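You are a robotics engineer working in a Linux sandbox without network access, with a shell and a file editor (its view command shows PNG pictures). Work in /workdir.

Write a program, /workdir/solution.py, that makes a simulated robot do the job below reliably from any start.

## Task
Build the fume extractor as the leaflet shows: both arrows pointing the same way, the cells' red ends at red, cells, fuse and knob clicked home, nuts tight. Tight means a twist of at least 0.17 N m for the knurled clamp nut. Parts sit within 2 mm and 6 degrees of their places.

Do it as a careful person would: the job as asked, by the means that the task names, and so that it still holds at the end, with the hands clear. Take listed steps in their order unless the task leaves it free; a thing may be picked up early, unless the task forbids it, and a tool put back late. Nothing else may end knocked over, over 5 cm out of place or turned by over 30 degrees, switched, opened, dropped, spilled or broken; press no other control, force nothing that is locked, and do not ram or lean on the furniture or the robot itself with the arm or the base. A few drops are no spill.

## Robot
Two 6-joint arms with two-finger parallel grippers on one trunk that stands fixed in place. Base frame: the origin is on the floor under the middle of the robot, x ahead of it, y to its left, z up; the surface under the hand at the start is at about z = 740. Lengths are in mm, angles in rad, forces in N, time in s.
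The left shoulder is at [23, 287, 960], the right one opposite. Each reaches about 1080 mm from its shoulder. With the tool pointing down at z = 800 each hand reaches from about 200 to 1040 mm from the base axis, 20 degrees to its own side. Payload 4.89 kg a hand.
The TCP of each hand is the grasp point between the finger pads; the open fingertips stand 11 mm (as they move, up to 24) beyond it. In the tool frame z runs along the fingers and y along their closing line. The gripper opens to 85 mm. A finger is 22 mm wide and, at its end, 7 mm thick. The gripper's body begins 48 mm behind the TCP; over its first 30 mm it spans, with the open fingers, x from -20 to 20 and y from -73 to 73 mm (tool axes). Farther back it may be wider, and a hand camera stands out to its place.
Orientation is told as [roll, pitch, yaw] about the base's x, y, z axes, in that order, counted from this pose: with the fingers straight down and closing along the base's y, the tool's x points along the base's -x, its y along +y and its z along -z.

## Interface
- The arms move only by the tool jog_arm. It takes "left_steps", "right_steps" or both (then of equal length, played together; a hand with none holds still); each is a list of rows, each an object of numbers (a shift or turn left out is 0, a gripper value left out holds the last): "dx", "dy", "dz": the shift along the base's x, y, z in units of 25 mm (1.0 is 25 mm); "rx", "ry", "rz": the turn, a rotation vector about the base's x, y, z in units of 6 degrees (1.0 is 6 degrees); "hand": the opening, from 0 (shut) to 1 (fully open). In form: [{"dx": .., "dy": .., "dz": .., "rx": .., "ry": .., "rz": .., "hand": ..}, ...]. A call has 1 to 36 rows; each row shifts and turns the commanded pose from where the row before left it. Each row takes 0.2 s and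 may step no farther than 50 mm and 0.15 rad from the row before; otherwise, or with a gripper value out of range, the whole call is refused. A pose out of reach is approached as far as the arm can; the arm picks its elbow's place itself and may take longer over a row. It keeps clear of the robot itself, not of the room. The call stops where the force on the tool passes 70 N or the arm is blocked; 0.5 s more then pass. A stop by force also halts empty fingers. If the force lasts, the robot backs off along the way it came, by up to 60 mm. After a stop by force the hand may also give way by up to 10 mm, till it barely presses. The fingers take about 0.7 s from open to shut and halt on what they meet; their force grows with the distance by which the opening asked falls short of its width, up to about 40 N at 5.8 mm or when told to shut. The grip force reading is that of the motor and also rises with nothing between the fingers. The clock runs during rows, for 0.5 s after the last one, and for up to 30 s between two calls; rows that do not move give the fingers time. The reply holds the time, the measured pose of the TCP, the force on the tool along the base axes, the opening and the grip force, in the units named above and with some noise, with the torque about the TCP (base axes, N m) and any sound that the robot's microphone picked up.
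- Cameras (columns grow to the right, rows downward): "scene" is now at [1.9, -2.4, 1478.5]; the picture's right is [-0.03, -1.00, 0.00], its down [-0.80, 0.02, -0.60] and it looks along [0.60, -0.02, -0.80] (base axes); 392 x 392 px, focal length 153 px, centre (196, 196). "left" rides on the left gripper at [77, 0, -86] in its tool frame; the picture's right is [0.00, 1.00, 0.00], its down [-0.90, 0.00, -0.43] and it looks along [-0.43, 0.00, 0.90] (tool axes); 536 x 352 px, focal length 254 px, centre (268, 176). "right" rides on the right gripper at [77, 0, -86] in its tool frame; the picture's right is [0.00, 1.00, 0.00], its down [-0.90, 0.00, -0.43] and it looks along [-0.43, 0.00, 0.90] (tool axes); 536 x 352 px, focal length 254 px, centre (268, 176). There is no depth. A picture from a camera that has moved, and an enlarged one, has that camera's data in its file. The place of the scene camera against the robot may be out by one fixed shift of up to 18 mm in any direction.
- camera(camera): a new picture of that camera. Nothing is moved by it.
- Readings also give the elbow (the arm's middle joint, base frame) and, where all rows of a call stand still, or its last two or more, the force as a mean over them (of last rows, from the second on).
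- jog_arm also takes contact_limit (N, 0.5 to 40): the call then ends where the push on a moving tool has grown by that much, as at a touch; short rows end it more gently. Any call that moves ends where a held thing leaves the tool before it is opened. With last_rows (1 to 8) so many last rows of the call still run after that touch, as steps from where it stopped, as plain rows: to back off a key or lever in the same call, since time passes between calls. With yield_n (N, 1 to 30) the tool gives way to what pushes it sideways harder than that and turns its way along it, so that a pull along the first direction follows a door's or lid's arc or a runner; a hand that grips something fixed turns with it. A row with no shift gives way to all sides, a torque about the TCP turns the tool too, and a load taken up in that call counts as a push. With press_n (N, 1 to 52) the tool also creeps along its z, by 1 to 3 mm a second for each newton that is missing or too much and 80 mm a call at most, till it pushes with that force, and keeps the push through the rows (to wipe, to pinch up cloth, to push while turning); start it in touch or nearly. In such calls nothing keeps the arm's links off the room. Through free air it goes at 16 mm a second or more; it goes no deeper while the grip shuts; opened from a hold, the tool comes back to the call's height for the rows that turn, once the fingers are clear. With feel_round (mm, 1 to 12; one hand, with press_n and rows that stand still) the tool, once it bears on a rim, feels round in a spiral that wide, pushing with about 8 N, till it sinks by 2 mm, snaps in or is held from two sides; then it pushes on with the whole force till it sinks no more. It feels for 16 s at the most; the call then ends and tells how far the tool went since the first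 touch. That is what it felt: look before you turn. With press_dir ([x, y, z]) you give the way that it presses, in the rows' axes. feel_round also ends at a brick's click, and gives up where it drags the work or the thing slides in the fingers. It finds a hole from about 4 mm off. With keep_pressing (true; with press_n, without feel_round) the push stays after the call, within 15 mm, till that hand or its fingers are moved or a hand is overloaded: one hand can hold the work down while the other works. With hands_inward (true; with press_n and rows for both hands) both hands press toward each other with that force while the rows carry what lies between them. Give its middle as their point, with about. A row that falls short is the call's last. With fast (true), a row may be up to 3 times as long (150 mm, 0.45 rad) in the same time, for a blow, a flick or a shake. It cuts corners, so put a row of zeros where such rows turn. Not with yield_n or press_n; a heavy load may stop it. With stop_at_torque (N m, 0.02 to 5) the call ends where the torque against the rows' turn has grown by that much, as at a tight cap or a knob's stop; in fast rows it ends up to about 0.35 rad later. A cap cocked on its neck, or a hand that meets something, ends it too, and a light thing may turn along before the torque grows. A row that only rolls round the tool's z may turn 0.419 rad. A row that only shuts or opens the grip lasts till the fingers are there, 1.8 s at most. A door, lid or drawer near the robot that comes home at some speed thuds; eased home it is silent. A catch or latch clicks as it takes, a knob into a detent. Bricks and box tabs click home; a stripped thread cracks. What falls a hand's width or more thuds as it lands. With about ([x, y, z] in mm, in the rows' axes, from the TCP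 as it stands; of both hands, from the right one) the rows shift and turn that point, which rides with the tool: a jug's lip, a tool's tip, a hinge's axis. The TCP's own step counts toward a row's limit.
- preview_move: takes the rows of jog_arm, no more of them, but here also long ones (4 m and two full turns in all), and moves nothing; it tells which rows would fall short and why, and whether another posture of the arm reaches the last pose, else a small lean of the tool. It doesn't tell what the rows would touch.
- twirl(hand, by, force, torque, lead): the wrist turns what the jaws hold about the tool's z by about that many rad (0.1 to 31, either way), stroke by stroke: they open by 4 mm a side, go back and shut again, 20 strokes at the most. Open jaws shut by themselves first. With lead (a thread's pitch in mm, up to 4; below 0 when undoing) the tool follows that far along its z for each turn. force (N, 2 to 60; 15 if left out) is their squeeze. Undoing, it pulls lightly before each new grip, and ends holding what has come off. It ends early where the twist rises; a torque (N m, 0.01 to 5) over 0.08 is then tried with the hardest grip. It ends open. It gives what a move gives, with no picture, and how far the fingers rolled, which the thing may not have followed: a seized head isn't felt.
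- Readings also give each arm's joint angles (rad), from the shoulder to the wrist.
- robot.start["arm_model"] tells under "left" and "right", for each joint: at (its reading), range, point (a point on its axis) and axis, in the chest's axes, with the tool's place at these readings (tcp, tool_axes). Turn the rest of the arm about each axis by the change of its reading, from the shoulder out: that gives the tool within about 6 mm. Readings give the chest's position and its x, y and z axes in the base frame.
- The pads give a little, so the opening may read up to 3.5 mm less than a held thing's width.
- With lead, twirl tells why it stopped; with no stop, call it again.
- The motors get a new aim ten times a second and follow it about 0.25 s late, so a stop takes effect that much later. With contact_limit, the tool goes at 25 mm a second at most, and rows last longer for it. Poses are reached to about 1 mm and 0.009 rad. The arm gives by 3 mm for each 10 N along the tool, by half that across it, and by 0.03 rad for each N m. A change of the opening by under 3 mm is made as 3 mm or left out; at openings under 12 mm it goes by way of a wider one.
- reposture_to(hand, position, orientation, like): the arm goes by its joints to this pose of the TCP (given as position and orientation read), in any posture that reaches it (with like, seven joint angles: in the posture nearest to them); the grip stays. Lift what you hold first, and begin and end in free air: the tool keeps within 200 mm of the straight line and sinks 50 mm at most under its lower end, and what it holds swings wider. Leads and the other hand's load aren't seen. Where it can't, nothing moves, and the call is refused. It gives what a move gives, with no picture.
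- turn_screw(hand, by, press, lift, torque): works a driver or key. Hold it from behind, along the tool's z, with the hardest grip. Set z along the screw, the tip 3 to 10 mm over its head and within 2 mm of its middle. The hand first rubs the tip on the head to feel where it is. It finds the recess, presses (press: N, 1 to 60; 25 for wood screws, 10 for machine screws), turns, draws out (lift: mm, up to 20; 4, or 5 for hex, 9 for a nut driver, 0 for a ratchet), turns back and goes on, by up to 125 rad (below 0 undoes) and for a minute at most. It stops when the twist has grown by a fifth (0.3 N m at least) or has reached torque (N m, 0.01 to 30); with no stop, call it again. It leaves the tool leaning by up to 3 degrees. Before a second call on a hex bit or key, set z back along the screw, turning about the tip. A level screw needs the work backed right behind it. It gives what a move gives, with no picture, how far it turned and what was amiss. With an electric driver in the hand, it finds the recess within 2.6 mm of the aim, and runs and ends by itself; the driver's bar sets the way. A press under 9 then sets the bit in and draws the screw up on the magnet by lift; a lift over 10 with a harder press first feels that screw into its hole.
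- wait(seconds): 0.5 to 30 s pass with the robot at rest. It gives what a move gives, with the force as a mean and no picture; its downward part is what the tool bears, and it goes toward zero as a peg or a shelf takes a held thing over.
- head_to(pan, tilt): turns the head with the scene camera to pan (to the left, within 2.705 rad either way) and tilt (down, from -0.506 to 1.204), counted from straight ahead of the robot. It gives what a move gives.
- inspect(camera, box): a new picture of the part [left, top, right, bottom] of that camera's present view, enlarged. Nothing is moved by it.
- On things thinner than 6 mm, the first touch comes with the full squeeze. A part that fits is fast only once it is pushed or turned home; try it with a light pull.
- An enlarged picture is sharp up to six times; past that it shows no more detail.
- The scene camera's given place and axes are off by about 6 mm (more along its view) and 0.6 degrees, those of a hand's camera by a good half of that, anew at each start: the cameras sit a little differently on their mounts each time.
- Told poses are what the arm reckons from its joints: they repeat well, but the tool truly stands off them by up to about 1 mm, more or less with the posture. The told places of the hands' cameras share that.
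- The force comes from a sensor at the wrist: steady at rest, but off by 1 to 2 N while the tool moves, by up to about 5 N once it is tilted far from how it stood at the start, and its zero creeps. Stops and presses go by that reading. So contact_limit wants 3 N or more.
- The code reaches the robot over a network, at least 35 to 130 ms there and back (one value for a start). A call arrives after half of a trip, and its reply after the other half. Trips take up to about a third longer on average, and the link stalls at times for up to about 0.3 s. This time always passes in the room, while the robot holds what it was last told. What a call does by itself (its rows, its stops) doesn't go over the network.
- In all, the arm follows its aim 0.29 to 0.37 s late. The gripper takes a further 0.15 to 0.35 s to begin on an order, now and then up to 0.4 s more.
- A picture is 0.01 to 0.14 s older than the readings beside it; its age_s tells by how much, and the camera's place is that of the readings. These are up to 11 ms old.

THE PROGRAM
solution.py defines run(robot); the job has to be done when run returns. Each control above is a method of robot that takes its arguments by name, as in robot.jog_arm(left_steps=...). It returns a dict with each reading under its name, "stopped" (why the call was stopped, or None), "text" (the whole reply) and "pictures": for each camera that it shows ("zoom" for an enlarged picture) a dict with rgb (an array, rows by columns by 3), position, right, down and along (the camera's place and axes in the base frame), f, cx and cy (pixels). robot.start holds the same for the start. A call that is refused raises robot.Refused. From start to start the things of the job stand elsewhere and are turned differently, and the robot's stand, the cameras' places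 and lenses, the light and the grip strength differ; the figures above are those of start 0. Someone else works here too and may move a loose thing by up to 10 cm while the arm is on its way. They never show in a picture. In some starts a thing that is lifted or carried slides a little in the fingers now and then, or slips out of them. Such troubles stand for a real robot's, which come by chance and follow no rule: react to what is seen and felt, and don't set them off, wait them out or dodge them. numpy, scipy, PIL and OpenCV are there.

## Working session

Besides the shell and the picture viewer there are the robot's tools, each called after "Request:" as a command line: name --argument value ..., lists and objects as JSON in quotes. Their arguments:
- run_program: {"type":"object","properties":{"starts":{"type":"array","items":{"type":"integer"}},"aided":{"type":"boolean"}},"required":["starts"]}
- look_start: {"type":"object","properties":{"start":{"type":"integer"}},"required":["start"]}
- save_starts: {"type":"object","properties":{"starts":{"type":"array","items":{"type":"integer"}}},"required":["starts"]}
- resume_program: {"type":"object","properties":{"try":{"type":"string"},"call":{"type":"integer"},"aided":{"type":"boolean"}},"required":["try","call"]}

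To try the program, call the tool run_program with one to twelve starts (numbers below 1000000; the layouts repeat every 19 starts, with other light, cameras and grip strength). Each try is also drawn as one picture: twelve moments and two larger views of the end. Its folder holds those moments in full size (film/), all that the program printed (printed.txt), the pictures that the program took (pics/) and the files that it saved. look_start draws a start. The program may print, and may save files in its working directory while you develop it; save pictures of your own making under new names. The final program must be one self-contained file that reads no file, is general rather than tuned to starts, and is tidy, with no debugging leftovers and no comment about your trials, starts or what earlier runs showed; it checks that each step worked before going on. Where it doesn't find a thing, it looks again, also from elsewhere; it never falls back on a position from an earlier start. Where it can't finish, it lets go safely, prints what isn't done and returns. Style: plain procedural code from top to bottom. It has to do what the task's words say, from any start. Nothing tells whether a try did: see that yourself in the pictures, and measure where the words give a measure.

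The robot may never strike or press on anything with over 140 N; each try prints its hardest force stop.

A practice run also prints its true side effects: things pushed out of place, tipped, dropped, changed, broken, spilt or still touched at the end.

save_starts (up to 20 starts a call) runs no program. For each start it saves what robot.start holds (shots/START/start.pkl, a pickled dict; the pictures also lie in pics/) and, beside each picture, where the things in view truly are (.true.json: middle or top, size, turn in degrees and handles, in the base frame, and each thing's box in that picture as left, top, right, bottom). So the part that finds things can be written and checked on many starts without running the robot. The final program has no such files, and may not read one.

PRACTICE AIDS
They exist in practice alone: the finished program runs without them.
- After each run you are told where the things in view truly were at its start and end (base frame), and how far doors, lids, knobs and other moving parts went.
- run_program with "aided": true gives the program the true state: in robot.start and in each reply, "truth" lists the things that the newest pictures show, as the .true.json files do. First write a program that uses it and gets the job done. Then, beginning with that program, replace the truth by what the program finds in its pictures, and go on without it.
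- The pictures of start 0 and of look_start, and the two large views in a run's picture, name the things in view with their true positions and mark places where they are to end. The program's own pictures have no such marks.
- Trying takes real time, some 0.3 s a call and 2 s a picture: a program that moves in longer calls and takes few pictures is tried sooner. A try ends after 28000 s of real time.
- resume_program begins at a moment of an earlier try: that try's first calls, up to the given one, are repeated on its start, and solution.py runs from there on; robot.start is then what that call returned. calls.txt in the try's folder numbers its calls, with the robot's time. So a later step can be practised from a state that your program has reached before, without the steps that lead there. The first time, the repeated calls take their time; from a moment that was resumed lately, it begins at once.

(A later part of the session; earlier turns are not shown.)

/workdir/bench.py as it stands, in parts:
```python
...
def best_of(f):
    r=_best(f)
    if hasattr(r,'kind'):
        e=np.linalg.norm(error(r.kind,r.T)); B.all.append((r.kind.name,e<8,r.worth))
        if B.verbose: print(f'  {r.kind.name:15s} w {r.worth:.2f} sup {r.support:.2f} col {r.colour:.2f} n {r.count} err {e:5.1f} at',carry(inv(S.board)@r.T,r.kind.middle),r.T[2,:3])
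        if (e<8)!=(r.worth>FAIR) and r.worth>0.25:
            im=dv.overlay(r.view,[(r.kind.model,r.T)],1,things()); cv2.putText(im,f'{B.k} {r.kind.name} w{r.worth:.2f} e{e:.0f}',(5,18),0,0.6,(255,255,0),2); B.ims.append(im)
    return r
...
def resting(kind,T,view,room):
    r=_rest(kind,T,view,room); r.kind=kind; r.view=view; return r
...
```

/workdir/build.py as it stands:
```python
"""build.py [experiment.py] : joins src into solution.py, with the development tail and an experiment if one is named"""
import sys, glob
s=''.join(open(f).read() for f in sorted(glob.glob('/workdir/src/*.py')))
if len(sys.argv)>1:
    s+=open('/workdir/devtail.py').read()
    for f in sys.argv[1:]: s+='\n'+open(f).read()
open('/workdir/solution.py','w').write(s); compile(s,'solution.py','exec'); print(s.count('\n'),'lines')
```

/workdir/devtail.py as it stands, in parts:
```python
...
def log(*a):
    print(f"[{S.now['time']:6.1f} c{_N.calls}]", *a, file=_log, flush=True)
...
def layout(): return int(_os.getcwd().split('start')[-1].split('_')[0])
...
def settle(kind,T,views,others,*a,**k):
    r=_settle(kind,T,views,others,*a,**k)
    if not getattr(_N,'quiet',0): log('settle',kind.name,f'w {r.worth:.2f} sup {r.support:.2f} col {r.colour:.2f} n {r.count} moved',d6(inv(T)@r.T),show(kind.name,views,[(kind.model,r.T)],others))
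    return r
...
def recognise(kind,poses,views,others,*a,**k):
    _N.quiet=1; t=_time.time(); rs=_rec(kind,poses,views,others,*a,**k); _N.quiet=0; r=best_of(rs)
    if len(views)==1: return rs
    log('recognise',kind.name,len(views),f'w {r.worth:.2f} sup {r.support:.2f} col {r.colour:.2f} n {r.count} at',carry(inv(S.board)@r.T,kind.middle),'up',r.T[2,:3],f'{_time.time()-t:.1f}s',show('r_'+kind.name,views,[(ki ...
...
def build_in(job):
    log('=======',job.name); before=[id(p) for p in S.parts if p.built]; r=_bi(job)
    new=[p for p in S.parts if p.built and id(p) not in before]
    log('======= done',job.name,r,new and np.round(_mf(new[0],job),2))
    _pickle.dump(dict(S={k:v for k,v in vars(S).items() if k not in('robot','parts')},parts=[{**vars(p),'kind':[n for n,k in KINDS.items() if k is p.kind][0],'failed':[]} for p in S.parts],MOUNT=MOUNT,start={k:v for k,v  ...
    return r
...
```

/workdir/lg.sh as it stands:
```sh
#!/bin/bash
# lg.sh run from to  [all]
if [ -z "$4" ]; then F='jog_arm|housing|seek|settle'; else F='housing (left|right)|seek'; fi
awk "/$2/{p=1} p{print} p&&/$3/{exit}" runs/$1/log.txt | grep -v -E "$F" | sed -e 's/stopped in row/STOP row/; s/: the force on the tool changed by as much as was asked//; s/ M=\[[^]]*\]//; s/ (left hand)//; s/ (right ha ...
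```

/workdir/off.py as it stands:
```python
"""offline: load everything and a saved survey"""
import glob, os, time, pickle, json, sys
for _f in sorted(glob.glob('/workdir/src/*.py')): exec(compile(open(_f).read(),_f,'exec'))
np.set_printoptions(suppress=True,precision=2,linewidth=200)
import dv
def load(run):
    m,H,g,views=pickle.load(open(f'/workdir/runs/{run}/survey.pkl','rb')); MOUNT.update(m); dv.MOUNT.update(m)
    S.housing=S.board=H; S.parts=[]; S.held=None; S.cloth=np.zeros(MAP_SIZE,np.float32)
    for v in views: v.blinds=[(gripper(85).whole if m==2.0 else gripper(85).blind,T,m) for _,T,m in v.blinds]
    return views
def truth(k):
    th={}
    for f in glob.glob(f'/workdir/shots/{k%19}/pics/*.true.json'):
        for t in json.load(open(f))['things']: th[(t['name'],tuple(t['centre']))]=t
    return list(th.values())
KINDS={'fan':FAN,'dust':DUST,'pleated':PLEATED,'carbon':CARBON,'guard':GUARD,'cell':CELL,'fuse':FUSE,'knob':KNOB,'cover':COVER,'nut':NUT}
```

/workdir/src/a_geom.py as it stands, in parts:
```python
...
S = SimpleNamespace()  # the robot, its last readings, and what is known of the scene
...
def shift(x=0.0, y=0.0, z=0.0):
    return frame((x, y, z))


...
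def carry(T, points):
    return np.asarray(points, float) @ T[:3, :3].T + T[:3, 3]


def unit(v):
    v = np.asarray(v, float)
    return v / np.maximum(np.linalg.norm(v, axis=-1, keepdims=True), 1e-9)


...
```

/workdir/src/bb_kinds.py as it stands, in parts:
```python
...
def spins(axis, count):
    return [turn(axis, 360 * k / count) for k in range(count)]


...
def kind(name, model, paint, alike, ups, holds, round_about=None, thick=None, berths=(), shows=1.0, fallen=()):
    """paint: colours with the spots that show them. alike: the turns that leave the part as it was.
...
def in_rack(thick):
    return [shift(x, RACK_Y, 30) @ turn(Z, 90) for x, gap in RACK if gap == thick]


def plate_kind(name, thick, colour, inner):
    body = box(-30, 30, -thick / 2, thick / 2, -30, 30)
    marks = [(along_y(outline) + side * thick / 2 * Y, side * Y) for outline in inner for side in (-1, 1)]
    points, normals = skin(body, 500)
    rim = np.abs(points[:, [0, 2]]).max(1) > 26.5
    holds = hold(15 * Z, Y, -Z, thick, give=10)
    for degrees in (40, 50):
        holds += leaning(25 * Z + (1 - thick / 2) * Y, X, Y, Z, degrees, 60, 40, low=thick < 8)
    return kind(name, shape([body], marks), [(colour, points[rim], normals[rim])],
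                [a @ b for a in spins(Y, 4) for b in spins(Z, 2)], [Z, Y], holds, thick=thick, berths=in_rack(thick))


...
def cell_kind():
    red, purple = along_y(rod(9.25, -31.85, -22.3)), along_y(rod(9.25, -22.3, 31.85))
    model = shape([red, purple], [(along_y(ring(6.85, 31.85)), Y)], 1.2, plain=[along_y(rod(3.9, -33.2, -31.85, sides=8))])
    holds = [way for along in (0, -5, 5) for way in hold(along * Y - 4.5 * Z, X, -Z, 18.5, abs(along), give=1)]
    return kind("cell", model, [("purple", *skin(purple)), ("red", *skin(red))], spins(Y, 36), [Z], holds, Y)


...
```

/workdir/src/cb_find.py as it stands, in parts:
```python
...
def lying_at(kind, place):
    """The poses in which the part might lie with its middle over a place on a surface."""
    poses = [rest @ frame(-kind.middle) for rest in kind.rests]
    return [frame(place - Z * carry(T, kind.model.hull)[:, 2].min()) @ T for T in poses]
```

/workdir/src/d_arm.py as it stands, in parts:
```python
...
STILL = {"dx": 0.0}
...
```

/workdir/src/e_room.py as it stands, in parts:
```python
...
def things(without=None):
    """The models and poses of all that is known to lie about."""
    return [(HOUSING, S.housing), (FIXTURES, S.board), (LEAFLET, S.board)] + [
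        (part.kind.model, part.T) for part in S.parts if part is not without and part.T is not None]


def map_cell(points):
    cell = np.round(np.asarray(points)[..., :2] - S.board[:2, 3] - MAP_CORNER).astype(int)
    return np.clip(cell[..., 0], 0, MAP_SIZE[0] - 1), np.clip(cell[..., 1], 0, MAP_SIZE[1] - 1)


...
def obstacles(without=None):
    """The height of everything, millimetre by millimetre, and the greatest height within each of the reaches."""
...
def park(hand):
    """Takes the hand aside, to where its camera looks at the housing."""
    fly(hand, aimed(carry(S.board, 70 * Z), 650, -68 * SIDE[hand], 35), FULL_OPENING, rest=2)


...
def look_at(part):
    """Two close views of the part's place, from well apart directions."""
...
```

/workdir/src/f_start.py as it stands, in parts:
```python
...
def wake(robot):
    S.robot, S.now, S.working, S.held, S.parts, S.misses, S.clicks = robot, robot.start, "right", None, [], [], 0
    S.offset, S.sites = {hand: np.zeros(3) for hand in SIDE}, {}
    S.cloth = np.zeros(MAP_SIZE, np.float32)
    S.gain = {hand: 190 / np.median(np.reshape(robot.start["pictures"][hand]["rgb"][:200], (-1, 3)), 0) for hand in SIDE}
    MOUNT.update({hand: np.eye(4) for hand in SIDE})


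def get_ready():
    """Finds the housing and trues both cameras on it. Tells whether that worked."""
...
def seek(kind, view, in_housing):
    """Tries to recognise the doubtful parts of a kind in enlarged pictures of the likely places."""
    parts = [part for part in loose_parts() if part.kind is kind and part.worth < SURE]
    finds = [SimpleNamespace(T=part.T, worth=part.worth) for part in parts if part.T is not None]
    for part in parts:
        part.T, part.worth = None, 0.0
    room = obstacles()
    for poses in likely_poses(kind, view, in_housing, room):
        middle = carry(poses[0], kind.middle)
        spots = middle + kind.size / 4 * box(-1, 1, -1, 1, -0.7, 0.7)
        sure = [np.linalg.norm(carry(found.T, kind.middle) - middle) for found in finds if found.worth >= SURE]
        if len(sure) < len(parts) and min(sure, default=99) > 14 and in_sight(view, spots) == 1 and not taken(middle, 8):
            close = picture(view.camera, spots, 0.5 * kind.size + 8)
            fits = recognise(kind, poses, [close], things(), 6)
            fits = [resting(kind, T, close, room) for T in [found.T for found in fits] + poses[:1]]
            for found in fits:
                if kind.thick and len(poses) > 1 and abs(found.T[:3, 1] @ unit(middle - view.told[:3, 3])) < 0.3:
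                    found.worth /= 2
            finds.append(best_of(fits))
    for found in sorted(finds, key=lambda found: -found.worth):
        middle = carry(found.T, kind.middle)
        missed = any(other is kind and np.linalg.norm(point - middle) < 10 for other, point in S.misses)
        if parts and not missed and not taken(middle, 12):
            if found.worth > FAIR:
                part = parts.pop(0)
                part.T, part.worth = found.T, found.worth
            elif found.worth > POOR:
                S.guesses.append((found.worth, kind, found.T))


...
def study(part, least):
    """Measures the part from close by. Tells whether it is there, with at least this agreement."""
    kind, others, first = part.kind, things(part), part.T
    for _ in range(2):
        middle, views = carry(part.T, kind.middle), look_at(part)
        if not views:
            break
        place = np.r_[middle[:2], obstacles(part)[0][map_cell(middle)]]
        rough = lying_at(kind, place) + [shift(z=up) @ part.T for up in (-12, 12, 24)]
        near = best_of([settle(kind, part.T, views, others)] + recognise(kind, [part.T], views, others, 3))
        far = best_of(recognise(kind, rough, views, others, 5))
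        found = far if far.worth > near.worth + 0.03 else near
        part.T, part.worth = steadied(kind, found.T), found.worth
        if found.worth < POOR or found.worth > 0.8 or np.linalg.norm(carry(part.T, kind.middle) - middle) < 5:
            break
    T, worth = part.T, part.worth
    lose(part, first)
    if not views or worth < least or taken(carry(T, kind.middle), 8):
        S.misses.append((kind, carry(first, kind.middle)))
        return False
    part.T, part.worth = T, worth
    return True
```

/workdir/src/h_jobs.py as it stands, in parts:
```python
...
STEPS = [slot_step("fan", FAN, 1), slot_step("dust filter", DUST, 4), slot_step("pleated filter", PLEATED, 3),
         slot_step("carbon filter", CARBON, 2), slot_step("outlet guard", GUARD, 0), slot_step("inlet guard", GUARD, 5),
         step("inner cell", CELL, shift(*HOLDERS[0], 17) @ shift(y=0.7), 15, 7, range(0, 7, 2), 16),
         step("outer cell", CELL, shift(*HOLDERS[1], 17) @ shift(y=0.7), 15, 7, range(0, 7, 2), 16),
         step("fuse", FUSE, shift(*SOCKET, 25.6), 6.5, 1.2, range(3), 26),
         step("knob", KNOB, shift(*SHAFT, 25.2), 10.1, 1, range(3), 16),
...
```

```bash
cd /workdir; W=175 ./lg.sh 017_start38 '======= near nut' '======= done far nut' | grep -v -i twirl | head -120; cat bench.py
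```

```text
[ 978.2 c607] ======= near nut
[ 978.2 c607] >> study nut
[ 991.2 c611] recognise nut 2 w 0.91 sup 0.91 col 1.00 n 325 at [-212.38 -210.53   -2.25] up [-0. -0.  1.] 0.6s o205_r_nut.jpg
[ 991.2 c611] recognise nut 2 w 0.91 sup 0.91 col 1.00 n 325 at [-212.38 -210.53   -2.25] up [-0. -0.  1.] 3.2s o206_r_nut.jpg
[ 991.2 c611] << study True
[ 991.2 c611] plan nut 0.3s cost 6.0 left hold 0/10 take 2.0 short 0 wide 35
[ 991.2 c611] >> take nut
[1008.1 c615] << take False
[1008.1 c615] >> study nut
[1020.7 c620] recognise nut 2 w 0.87 sup 0.87 col 1.00 n 351 at [-165.5  -156.28    0.92] up [ 0.99 -0.14  0.  ] 0.7s o209_r_nut.jpg
[1020.7 c620] recognise nut 2 w 0.87 sup 0.87 col 1.00 n 351 at [-165.5  -156.28    0.92] up [ 0.99 -0.13  0.  ] 3.7s o210_r_nut.jpg
[1020.7 c620] << study True
[1020.7 c620] plan nut 0.1s None
[1020.7 c620] >> rearrange nut
[1020.7 c620] plan nut 0.4s None
[1020.7 c620] plan nut 0.4s None
[1020.7 c620] plan nut 0.5s None
[1020.7 c620] plan nut 1.7s None
[1020.7 c620] plan nut 0.5s cost 10.2 right hold 10/10 take 3.6 short 0 wide 35
[1020.7 c620] >> take nut
[1041.8 c627] << take True
[1041.8 c627] >> put_down nut
[1054.5 c633] << put_down None
[1054.5 c633] << rearrange True
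[1054.5 c633] >> study nut
[1064.2 c638] recognise nut 2 w 0.91 sup 0.91 col 0.99 n 406 at [-231.49   48.95    1.06] up [ 0.99 -0.12  0.  ] 1.1s o213_r_nut.jpg
[1064.2 c638] recognise nut 2 w 0.91 sup 0.91 col 1.00 n 406 at [-231.49   48.95    1.05] up [ 0.99 -0.13  0.  ] 3.5s o214_r_nut.jpg
[1064.2 c638] << study True
[1064.2 c638] plan nut 0.1s None
[1064.2 c638] >> rearrange nut
[1064.2 c638] plan nut 1.5s cost 34.3 right hold 2/10 take 12.4 short 2 wide 35
[1064.2 c638] >> take nut
[1082.0 c645] << take True
[1082.0 c645] >> put_down nut
[1094.4 c650] << put_down None
[1094.4 c650] << rearrange True
[1094.4 c650] >> study nut
[1102.2 c655] recognise nut 2 w 0.91 sup 0.91 col 1.00 n 318 at [-228.34   50.36   -2.09] up [-0.  0.  1.] 1.1s o217_r_nut.jpg
[1102.2 c655] recognise nut 2 w 0.89 sup 0.91 col 0.99 n 318 at [-228.34   50.37   -2.09] up [ 0. -0.  1.] 3.0s o218_r_nut.jpg
[1102.2 c655] << study True
[1102.2 c655] plan nut 0.1s cost 6.0 left hold 0/10 take 2.0 short 0 wide 35
[1102.2 c655] >> take nut
[1124.7 c663] << take True
[1124.7 c663] >> put_in nut
[1128.4 c668] hold True change in tool [ 0.54 -0.01 -0.99  0.05  0.74 -0.02]
[1128.4 c668] >> line_up 
[1131.8 c673] hold True change in tool [-0.02  0.01  0.01  0.    0.06  0.  ]
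[1131.8 c673] << line_up True
[1131.8 c673] >> sink 
[1134.9 c674] << sink 4.522017316987856
[1134.9 c674] >> screw_down 
[1288.0 c677] << screw_down True
[1290.3 c679] << put_in True
[1290.3 c679] >> study nut
[1300.2 c684] recognise nut 2 w 0.89 sup 0.93 col 0.96 n 318 at [ -7.24 -58.22  78.16] up [ 0. -0.  1.] 0.9s o225_r_nut.jpg
[1300.2 c684] recognise nut 2 w 0.90 sup 0.93 col 0.97 n 318 at [ -7.24 -58.22  78.16] up [ 0. -0.  1.] 3.8s o226_r_nut.jpg
[1300.2 c684] << study True
[1300.2 c685] ======= done near nut True [ 0.23 -0.57  0.06]
[1300.2 c685] ======= far nut
[1300.2 c685] >> study nut
[1316.5 c690] recognise nut 2 w 0.00 sup 0.00 col 0.00 n 294 at [-216.41 -221.48    0.25] up [0.03 0.06 1.  ] 0.8s o228_r_nut.jpg
[1316.5 c690] recognise nut 2 w 0.00 sup 0.00 col 0.00 n 348 at [-227.33 -199.07    5.29] up [0.78 0.24 0.58] 3.6s o229_r_nut.jpg
[1316.5 c690] << study False
[1316.5 c690] >> survey nut
[1338.9 c699] << survey None
[1338.9 c699] >> study nut
[1357.9 c705] recognise nut 2 w 0.94 sup 0.94 col 1.00 n 332 at [-272.56 -246.43   -2.09] up [-0.  0.  1.] 0.8s o232_r_nut.jpg
[1357.9 c705] recognise nut 2 w 0.94 sup 0.94 col 1.00 n 332 at [-272.56 -246.43   -2.09] up [-0.  0.  1.] 3.9s o233_r_nut.jpg
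[1357.9 c705] << study True
[1357.9 c705] plan nut 1.1s None
[1357.9 c705] >> rearrange nut
[1357.9 c705] plan nut 2.1s cost 25.3 right hold 3/10 take 7.6 short 0 wide 35
[1357.9 c705] >> take nut
[1379.2 c712] << take True
[1379.2 c712] >> put_down nut
[1389.6 c717] << put_down None
[1389.6 c717] << rearrange True
[1389.6 c717] >> study nut
[1397.9 c722] recognise nut 2 w 0.87 sup 0.88 col 0.99 n 318 at [-230.19   49.82   -1.79] up [-0.01  0.    1.  ] 0.6s o236_r_nut.jpg
[1397.9 c722] recognise nut 2 w 0.87 sup 0.88 col 0.99 n 318 at [-230.18   49.82   -1.79] up [0.   0.01 1.  ] 3.8s o237_r_nut.jpg
[1397.9 c722] << study True
[1397.9 c722] plan nut 0.2s cost 6.0 left hold 1/10 take 2.0 short 0 wide 35
[1397.9 c722] >> take nut
[1420.7 c730] << take True
[1420.7 c730] >> put_in nut
[1425.1 c735] hold True change in tool [ 0.2  -0.06 -0.54 -0.1   0.23  0.01]
[1425.1 c735] >> line_up 
[1429.2 c740] hold True change in tool [-0.15 -0.02  0.26 -0.11 -0.07  0.1 ]
[1433.0 c745] hold True change in tool [-0.01 -0.    0.01 -0.01 -0.09  0.01]
[1436.9 c750] hold True change in tool [ 0.12 -0.01 -0.15 -0.01  0.07 -0.  ]
[1440.7 c755] hold True change in tool [-0.13  0.    0.21 -0.04 -0.14  0.08]
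[1440.7 c755] << line_up True
[1440.7 c755] >> sink 
[1444.3 c756] << sink 4.0167291403031555
[1444.3 c756] >> screw_down 
[1597.2 c759] << screw_down True
[1599.3 c761] << put_in True
[1599.3 c761] >> study nut
[1606.9 c766] recognise nut 2 w 0.85 sup 0.87 col 0.97 n 318 at [72.51 58.4  78.56] up [-0.  0.  1.] 0.7s o250_r_nut.jpg
[1606.9 c766] recognise nut 2 w 0.80 sup 0.87 col 0.92 n 318 at [72.52 58.41 78.56] up [0. 0. 1.] 4.1s o251_r_nut.jpg
[1606.9 c766] << study True
[1606.9 c767] ======= done far nut True [ 0.84 -0.15  0.06]
"""offline survey on saved mosaics: python3 bench.py start..."""
exec(open('/workdir/off.py').read())
from PIL import Image
NAMES={'wire guard':GUARD,'dust filter':DUST,'pleated filter':PLEATED,'carbon filter':CARBON,'fan insert':FAN,'duct cover':COVER,'lithium cell':CELL,'knurled clamp nut':NUT,'flat fuse':FUSE,'speed control knob':KNOB}
B=SimpleNamespace(v=None,pics=0,verbose='-v' in sys.argv,ims=[])
def setup(k):
    d=pickle.load(open(f'/workdir/runs/013_start{k}/mosaic.pkl','rb')); B.d=d; B.pics=0
    S.robot=SimpleNamespace(start=d['start']); S.now=d['start']; S.working='right'; S.held=None; S.misses=[]; S.offset=d['offset']; S.gain=d['gain']
    MOUNT.update(d['MOUNT']); dv.MOUNT.update(d['MOUNT']); S.housing=d['housing']; S.board=S.housing@shift(z=-FEET); S.cloth=np.zeros(MAP_SIZE,np.float32)
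    S.parts=[SimpleNamespace(kind=kind,T=None,last=None,worth=0.0,built=False,failed=[]) for kind in SEARCH_ORDER+[CELL,NUT,GUARD]]
def travel(hand,goal,*a,**k):
    for v in B.d['views']:
        x,y,yaw=v['look']
        if np.abs(aimed(carry(S.board,(x,y,0)),380,yaw,-10)-goal).max()<1.5:
            B.v=v; S.now=v['now']; S.working=v['hand']; B.big=cv2.imdecode(v['big'],1)
            for j in range(4):
                for i in range(4):
                    t=B.big[352*j:352*j+352,536*i:536*i+536]; t[:]=np.clip(t*(v['wide']['rgb'][88*j:88*j+88,134*i:134*i+134].mean((0,1))/t.mean((0,1))),0,255)
            if B.verbose: print('lookout',v['look'])
            return True
    return False
def hand_for(point):
    x,y,_=carry(inv(S.board),point)
    return next((v['hand'] for v in B.d['views'] if abs(v['look'][0]-x)+abs(v['look'][1]-y)<1),'left')
def call(name,camera=None,box=None):
    w=B.v['wide']; B.pics+=1
    if name=='camera': return {'pictures':{camera:w}}
    s=536/(box[2]-box[0]); M=np.array([[s/4,0,-box[0]*s+0.5*s/4-0.5],[0,s/4,-box[1]*s+0.5*s/4-0.5]])
    rgb=cv2.warpAffine(B.big,M,(536,352),flags=cv2.INTER_CUBIC)
    return {'pictures':{'zoom':{**w,'rgb':rgb,'f':w['f']*s,'cx':(w['cx']-box[0])*s,'cy':(w['cy']-box[1])*s}}}
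def error(kind,T):
    m=carry(T,kind.middle); return min((m-np.array(t['centre']) for t in B.d['truth'] if NAMES.get(t['name']) is kind),key=np.linalg.norm)
_best=best_of
def best_of(f):
    r=_best(f)
    if hasattr(r,'kind'):
        e=np.linalg.norm(error(r.kind,r.T)); B.all.append((r.kind.name,e<8,r.worth))
        if B.verbose: print(f'  {r.kind.name:15s} w {r.worth:.2f} sup {r.support:.2f} col {r.colour:.2f} n {r.count} err {e:5.1f} at',carry(inv(S.board)@r.T,r.kind.middle),r.T[2,:3])
        if (e<8)!=(r.worth>FAIR) and r.worth>0.25:
            im=dv.overlay(r.view,[(r.kind.model,r.T)],1,things()); cv2.putText(im,f'{B.k} {r.kind.name} w{r.worth:.2f} e{e:.0f}',(5,18),0,0.6,(255,255,0),2); B.ims.append(im)
    return r
_rest=resting
def resting(kind,T,view,room):
    r=_rest(kind,T,view,room); r.kind=kind; r.view=view; return r
if __name__=='__main__':
  for k in [a for a in sys.argv[1:] if a!='-v']:
    setup(k); B.all=[]; B.k=k; t=time.time(); survey(FAN)
    print(k,f'{time.time()-t:.0f}s pics {B.pics}',' '.join(f"{p.kind.name.split()[0]}:"+('MISSING' if p.T is None else f'{p.worth:.2f}/{np.linalg.norm(error(p.kind,p.T)):.1f}') for p in S.parts),
          '| false',[(n,round(float(w),2)) for n,ok,w in B.all if not ok and w>0.4],'| weak',[(n,round(float(w),2)) for n,ok,w in B.all if ok and w<0.5],flush=True)
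  if B.ims: dv.sheet(B.ims[:12],f'/tmp/bench{sys.argv[1]}.png',3)
```

```bash
cd /workdir; cp -r src src_old4; python3 - <<'E'
import re
def sub(f,a,b):
    s=open(f).read(); assert s.count(a)==1,(f,a,s.count(a)); open(f,'w').write(s.replace(a,b))
sub('src/f_start.py','''            fits = recognise(kind, poses, [close], things(), 6)
            fits = [resting(kind, T, close, room) for T in [found.T for found in fits] + poses[:1]]
            for found in fits:
                if kind.thick and len(poses) > 1 and abs(found.T[:3, 1] @ unit(middle - view.told[:3, 3])) < 0.3:
                    found.worth /= 2
            finds.append(best_of(fits))
''','''            fits = [resting(kind, found.T, close, room) for found in recognise(kind, poses, [close], things(), 6)]
            for found in fits:
                if kind.thick and abs(found.T[:3, 1] @ unit(middle - view.told[:3, 3])) < 0.3:
                    found.worth /= 2  # seen edge on, any rib looks like a plate
            if len(poses) == 1:
                fits.append(resting(kind, poses[0], close, room))
            finds.append(best_of(fits))
''')
sub('src/f_start.py','''    kind, others, first = part.kind, things(part), part.T
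    for _ in range(2):
        middle, views = carry(part.T, kind.middle), look_at(part)
        if not views:
            break
        place = np.r_[middle[:2], obstacles(part)[0][map_cell(middle)]]
        rough = lying_at(kind, place) + [shift(z=up) @ part.T for up in (-12, 12, 24)]
        near = best_of([settle(kind, part.T, views, others)] + recognise(kind, [part.T], views, others, 3))
        far = best_of(recognise(kind, rough, views, others, 5))
        found = far if far.worth > near.worth + 0.03 else near
''','''    kind, others, first, heights = part.kind, things(part), part.T, obstacles(part)[0]
    floor = cv2.erode(heights, np.ones((15, 15)))
    for _ in range(2):
        middle, views = carry(part.T, kind.middle), look_at(part)
        if not views:
            break
        rough = lying_at(kind, np.r_[middle[:2], heights[map_cell(middle)]]) + [shift(z=up) @ part.T for up in (-12, 12, 24)]
        near = [settle(kind, part.T, views, others)] + recognise(kind, [part.T], views, others, 3)
        far = recognise(kind, rough, views, others, 5)
        for found in near + far:
            points = carry(found.T, kind.crust)
            if (points[:, 2] < floor[map_cell(points)] - 4).any():
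                found.worth /= 2
        found = best_of(far if best_of(far).worth > best_of(near).worth + 0.03 else near)
''')
sub('src/bb_kinds.py','''[Z, Y], holds, thick=thick, berths=in_rack(thick))''','''[Z, Y], holds, thick=thick, berths=in_rack(thick),
                fallen=[unit((0, 5, 3)), unit((0, 3, 5))])''')
sub('src/bb_kinds.py','''spins(Y, 36), [Z], holds, Y)''','''spins(Y, 36), [Z], holds, Y,
                fallen=[unit((0, 3, 4)), unit((0, -3, 4)), Y, -Y])''')
E
cat off.py; cat x5.py; python3 build.py; time python3 bench.py 19 20 22 23 2>&1 | tail
```

```text
"""offline: load everything and a saved survey"""
import glob, os, time, pickle, json, sys
for _f in sorted(glob.glob('/workdir/src/*.py')): exec(compile(open(_f).read(),_f,'exec'))
np.set_printoptions(suppress=True,precision=2,linewidth=200)
import dv
def load(run):
    m,H,g,views=pickle.load(open(f'/workdir/runs/{run}/survey.pkl','rb')); MOUNT.update(m); dv.MOUNT.update(m)
    S.housing=S.board=H; S.parts=[]; S.held=None; S.cloth=np.zeros(MAP_SIZE,np.float32)
    for v in views: v.blinds=[(gripper(85).whole if m==2.0 else gripper(85).blind,T,m) for _,T,m in v.blinds]
    return views
def truth(k):
    th={}
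    for f in glob.glob(f'/workdir/shots/{k%19}/pics/*.true.json'):
        for t in json.load(open(f))['things']: th[(t['name'],tuple(t['centre']))]=t
    return list(th.values())
KINDS={'fan':FAN,'dust':DUST,'pleated':PLEATED,'carbon':CARBON,'guard':GUARD,'cell':CELL,'fuse':FUSE,'knob':KNOB,'cover':COVER,'nut':NUT}

def run(robot):
    wake(robot); _N.most=3
    try:
        if not get_ready(): return
        S.parts = [SimpleNamespace(kind=job.kind, T=None, last=None, worth=0.0, built=False, failed=[]) for job in STEPS]
        todo={4:[8,10,11,12],14:[6,7,8],5:[6,7,10,11,12],11:[8,10,11,12],0:[10,11,12],3:[8,9]}[layout()%19]
        print([STEPS[k].name for k in todo if not build_in(STEPS[k])])
        park(S.working)
    finally: print('t',round(S.now['time']),'real',round(_time.time()-_N.t0),'notes',' '.join(_N.notes))
1699 lines
19 30s pics 32 cell:0.69/3.8 carbon:0.76/0.5 dust:0.86/1.6 cover:0.68/1.4 fan:0.79/2.0 knob:0.73/0.5 fuse:0.94/6.0 nut:0.89/1.2 pleated:0.78/1.6 wire:0.80/0.4 cell:0.66/3.6 nut:0.75/1.2 wire:0.75/1.6 | false [] | weak [('fuse', 0.44)]
20 19s pics 23 cell:0.73/2.8 carbon:0.79/0.5 dust:0.83/1.1 cover:0.79/0.7 fan:0.90/1.0 knob:0.73/0.9 fuse:0.87/1.8 nut:0.89/1.3 pleated:0.77/1.2 wire:0.83/0.7 cell:0.71/1.0 nut:0.88/1.7 wire:0.76/1.1 | false [] | weak []
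22 22s pics 25 cell:0.73/3.5 carbon:0.71/1.0 dust:0.83/0.7 cover:0.82/1.0 fan:0.81/0.6 knob:0.79/1.0 fuse:0.75/0.5 nut:0.89/0.3 pleated:0.77/0.5 wire:0.76/0.9 cell:0.69/2.8 nut:0.87/0.8 wire:0.76/0.6 | false [] | weak []
23 18s pics 22 cell:0.73/1.8 carbon:0.78/1.2 dust:0.85/1.4 cover:0.79/1.2 fan:0.80/2.4 knob:0.75/1.0 fuse:0.71/1.4 nut:0.93/1.2 pleated:0.80/1.3 wire:0.81/1.1 cell:0.71/4.4 nut:0.90/1.1 wire:0.80/1.2 | false [] | weak []
real	1m32.013s
user	1m31.169s
sys	0m1.122s
```

```bash
cd /workdir; python3 - <<'E'
def sub(f,a,b):
    s=open(f).read(); assert s.count(a)==1,(f,a,s.count(a)); open(f,'w').write(s.replace(a,b))
sub('src/f_start.py','floor = cv2.erode(heights, np.ones((15, 15)))','floor = cv2.erode(heights - S.cloth, np.ones((15, 15)))')
E
cat > x6.py <<'E'
# practice: let go of chosen parts on the way, to try the recovery
_rng = np.random.default_rng(layout()); _N.budget = None; _N.drops = set(); _N.most = 40
_call2 = call
def call(name, **a):
    if name == 'jog_arm' and _N.budget is not None and S.held is not None:
        key = S.held.hand + '_steps'; rows = a.get(key)
        if rows and ('contact_limit' in a or _N.budget < len(rows)):
            k = 0 if 'contact_limit' in a else _N.budget; _N.budget = None
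            rows = [dict(r) for r in rows[:k + 2]] if 'contact_limit' not in a else [dict(STILL)]
            rows[max(0, len(rows) - 2)]['hand'] = min(1.0, (S.held.width + 16) / 85)
            _call2('jog_arm', **{key: rows}); o = _call2('jog_arm', **{key: [{'hand': 0.0}]})
            log('DROPPED', S.held.kind.name); _N.notes.append('DROP(' + S.held.kind.name + ')')
            return {**o, 'stopped': 'dropped'}
        if rows: _N.budget -= len(rows)
    return _call2(name, **a)
_put_in2 = put_in
def put_in(part, job):
    k = [j is job for j in STEPS].index(True)
    if k in _N.drops: _N.drops.discard(k); _N.budget = int(_rng.integers(1, 15))
    r = _put_in2(part, job); _N.budget = None
    return r
def practise(robot, drops, todo=range(13)):
    import cProfile
    pr = cProfile.Profile(); pr.enable()
    wake(robot); _N.drops = set(drops)
    try:
        if not get_ready(): return
        S.parts = [SimpleNamespace(kind=job.kind, T=None, last=None, worth=0.0, built=False, failed=[]) for job in STEPS]
        print('FAILED', [STEPS[k].name for k in todo if not build_in(STEPS[k])])
        park(S.working)
    finally:
        pr.disable(); pr.dump_stats('prof.out')
        print('t', round(S.now['time']), 'real', round(_time.time() - _N.t0), 'cpu', round(_time.process_time()), 'notes', ' '.join(n for n in _N.notes if not n.startswith(('fasten', 'put_down'))))
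E
cat > x7.py <<'E'
def run(robot):
    practise(robot, {39: [0, 4, 8, 11], 41: [1, 5, 6, 9], 43: [2, 7, 10, 12], 45: [3, 4, 8, 9], 46: [0, 1, 6, 11], 47: [2, 5, 7, 10]}[layout()])
E
python3 build.py x6.py x7.py
```

```text
1826 lines
```

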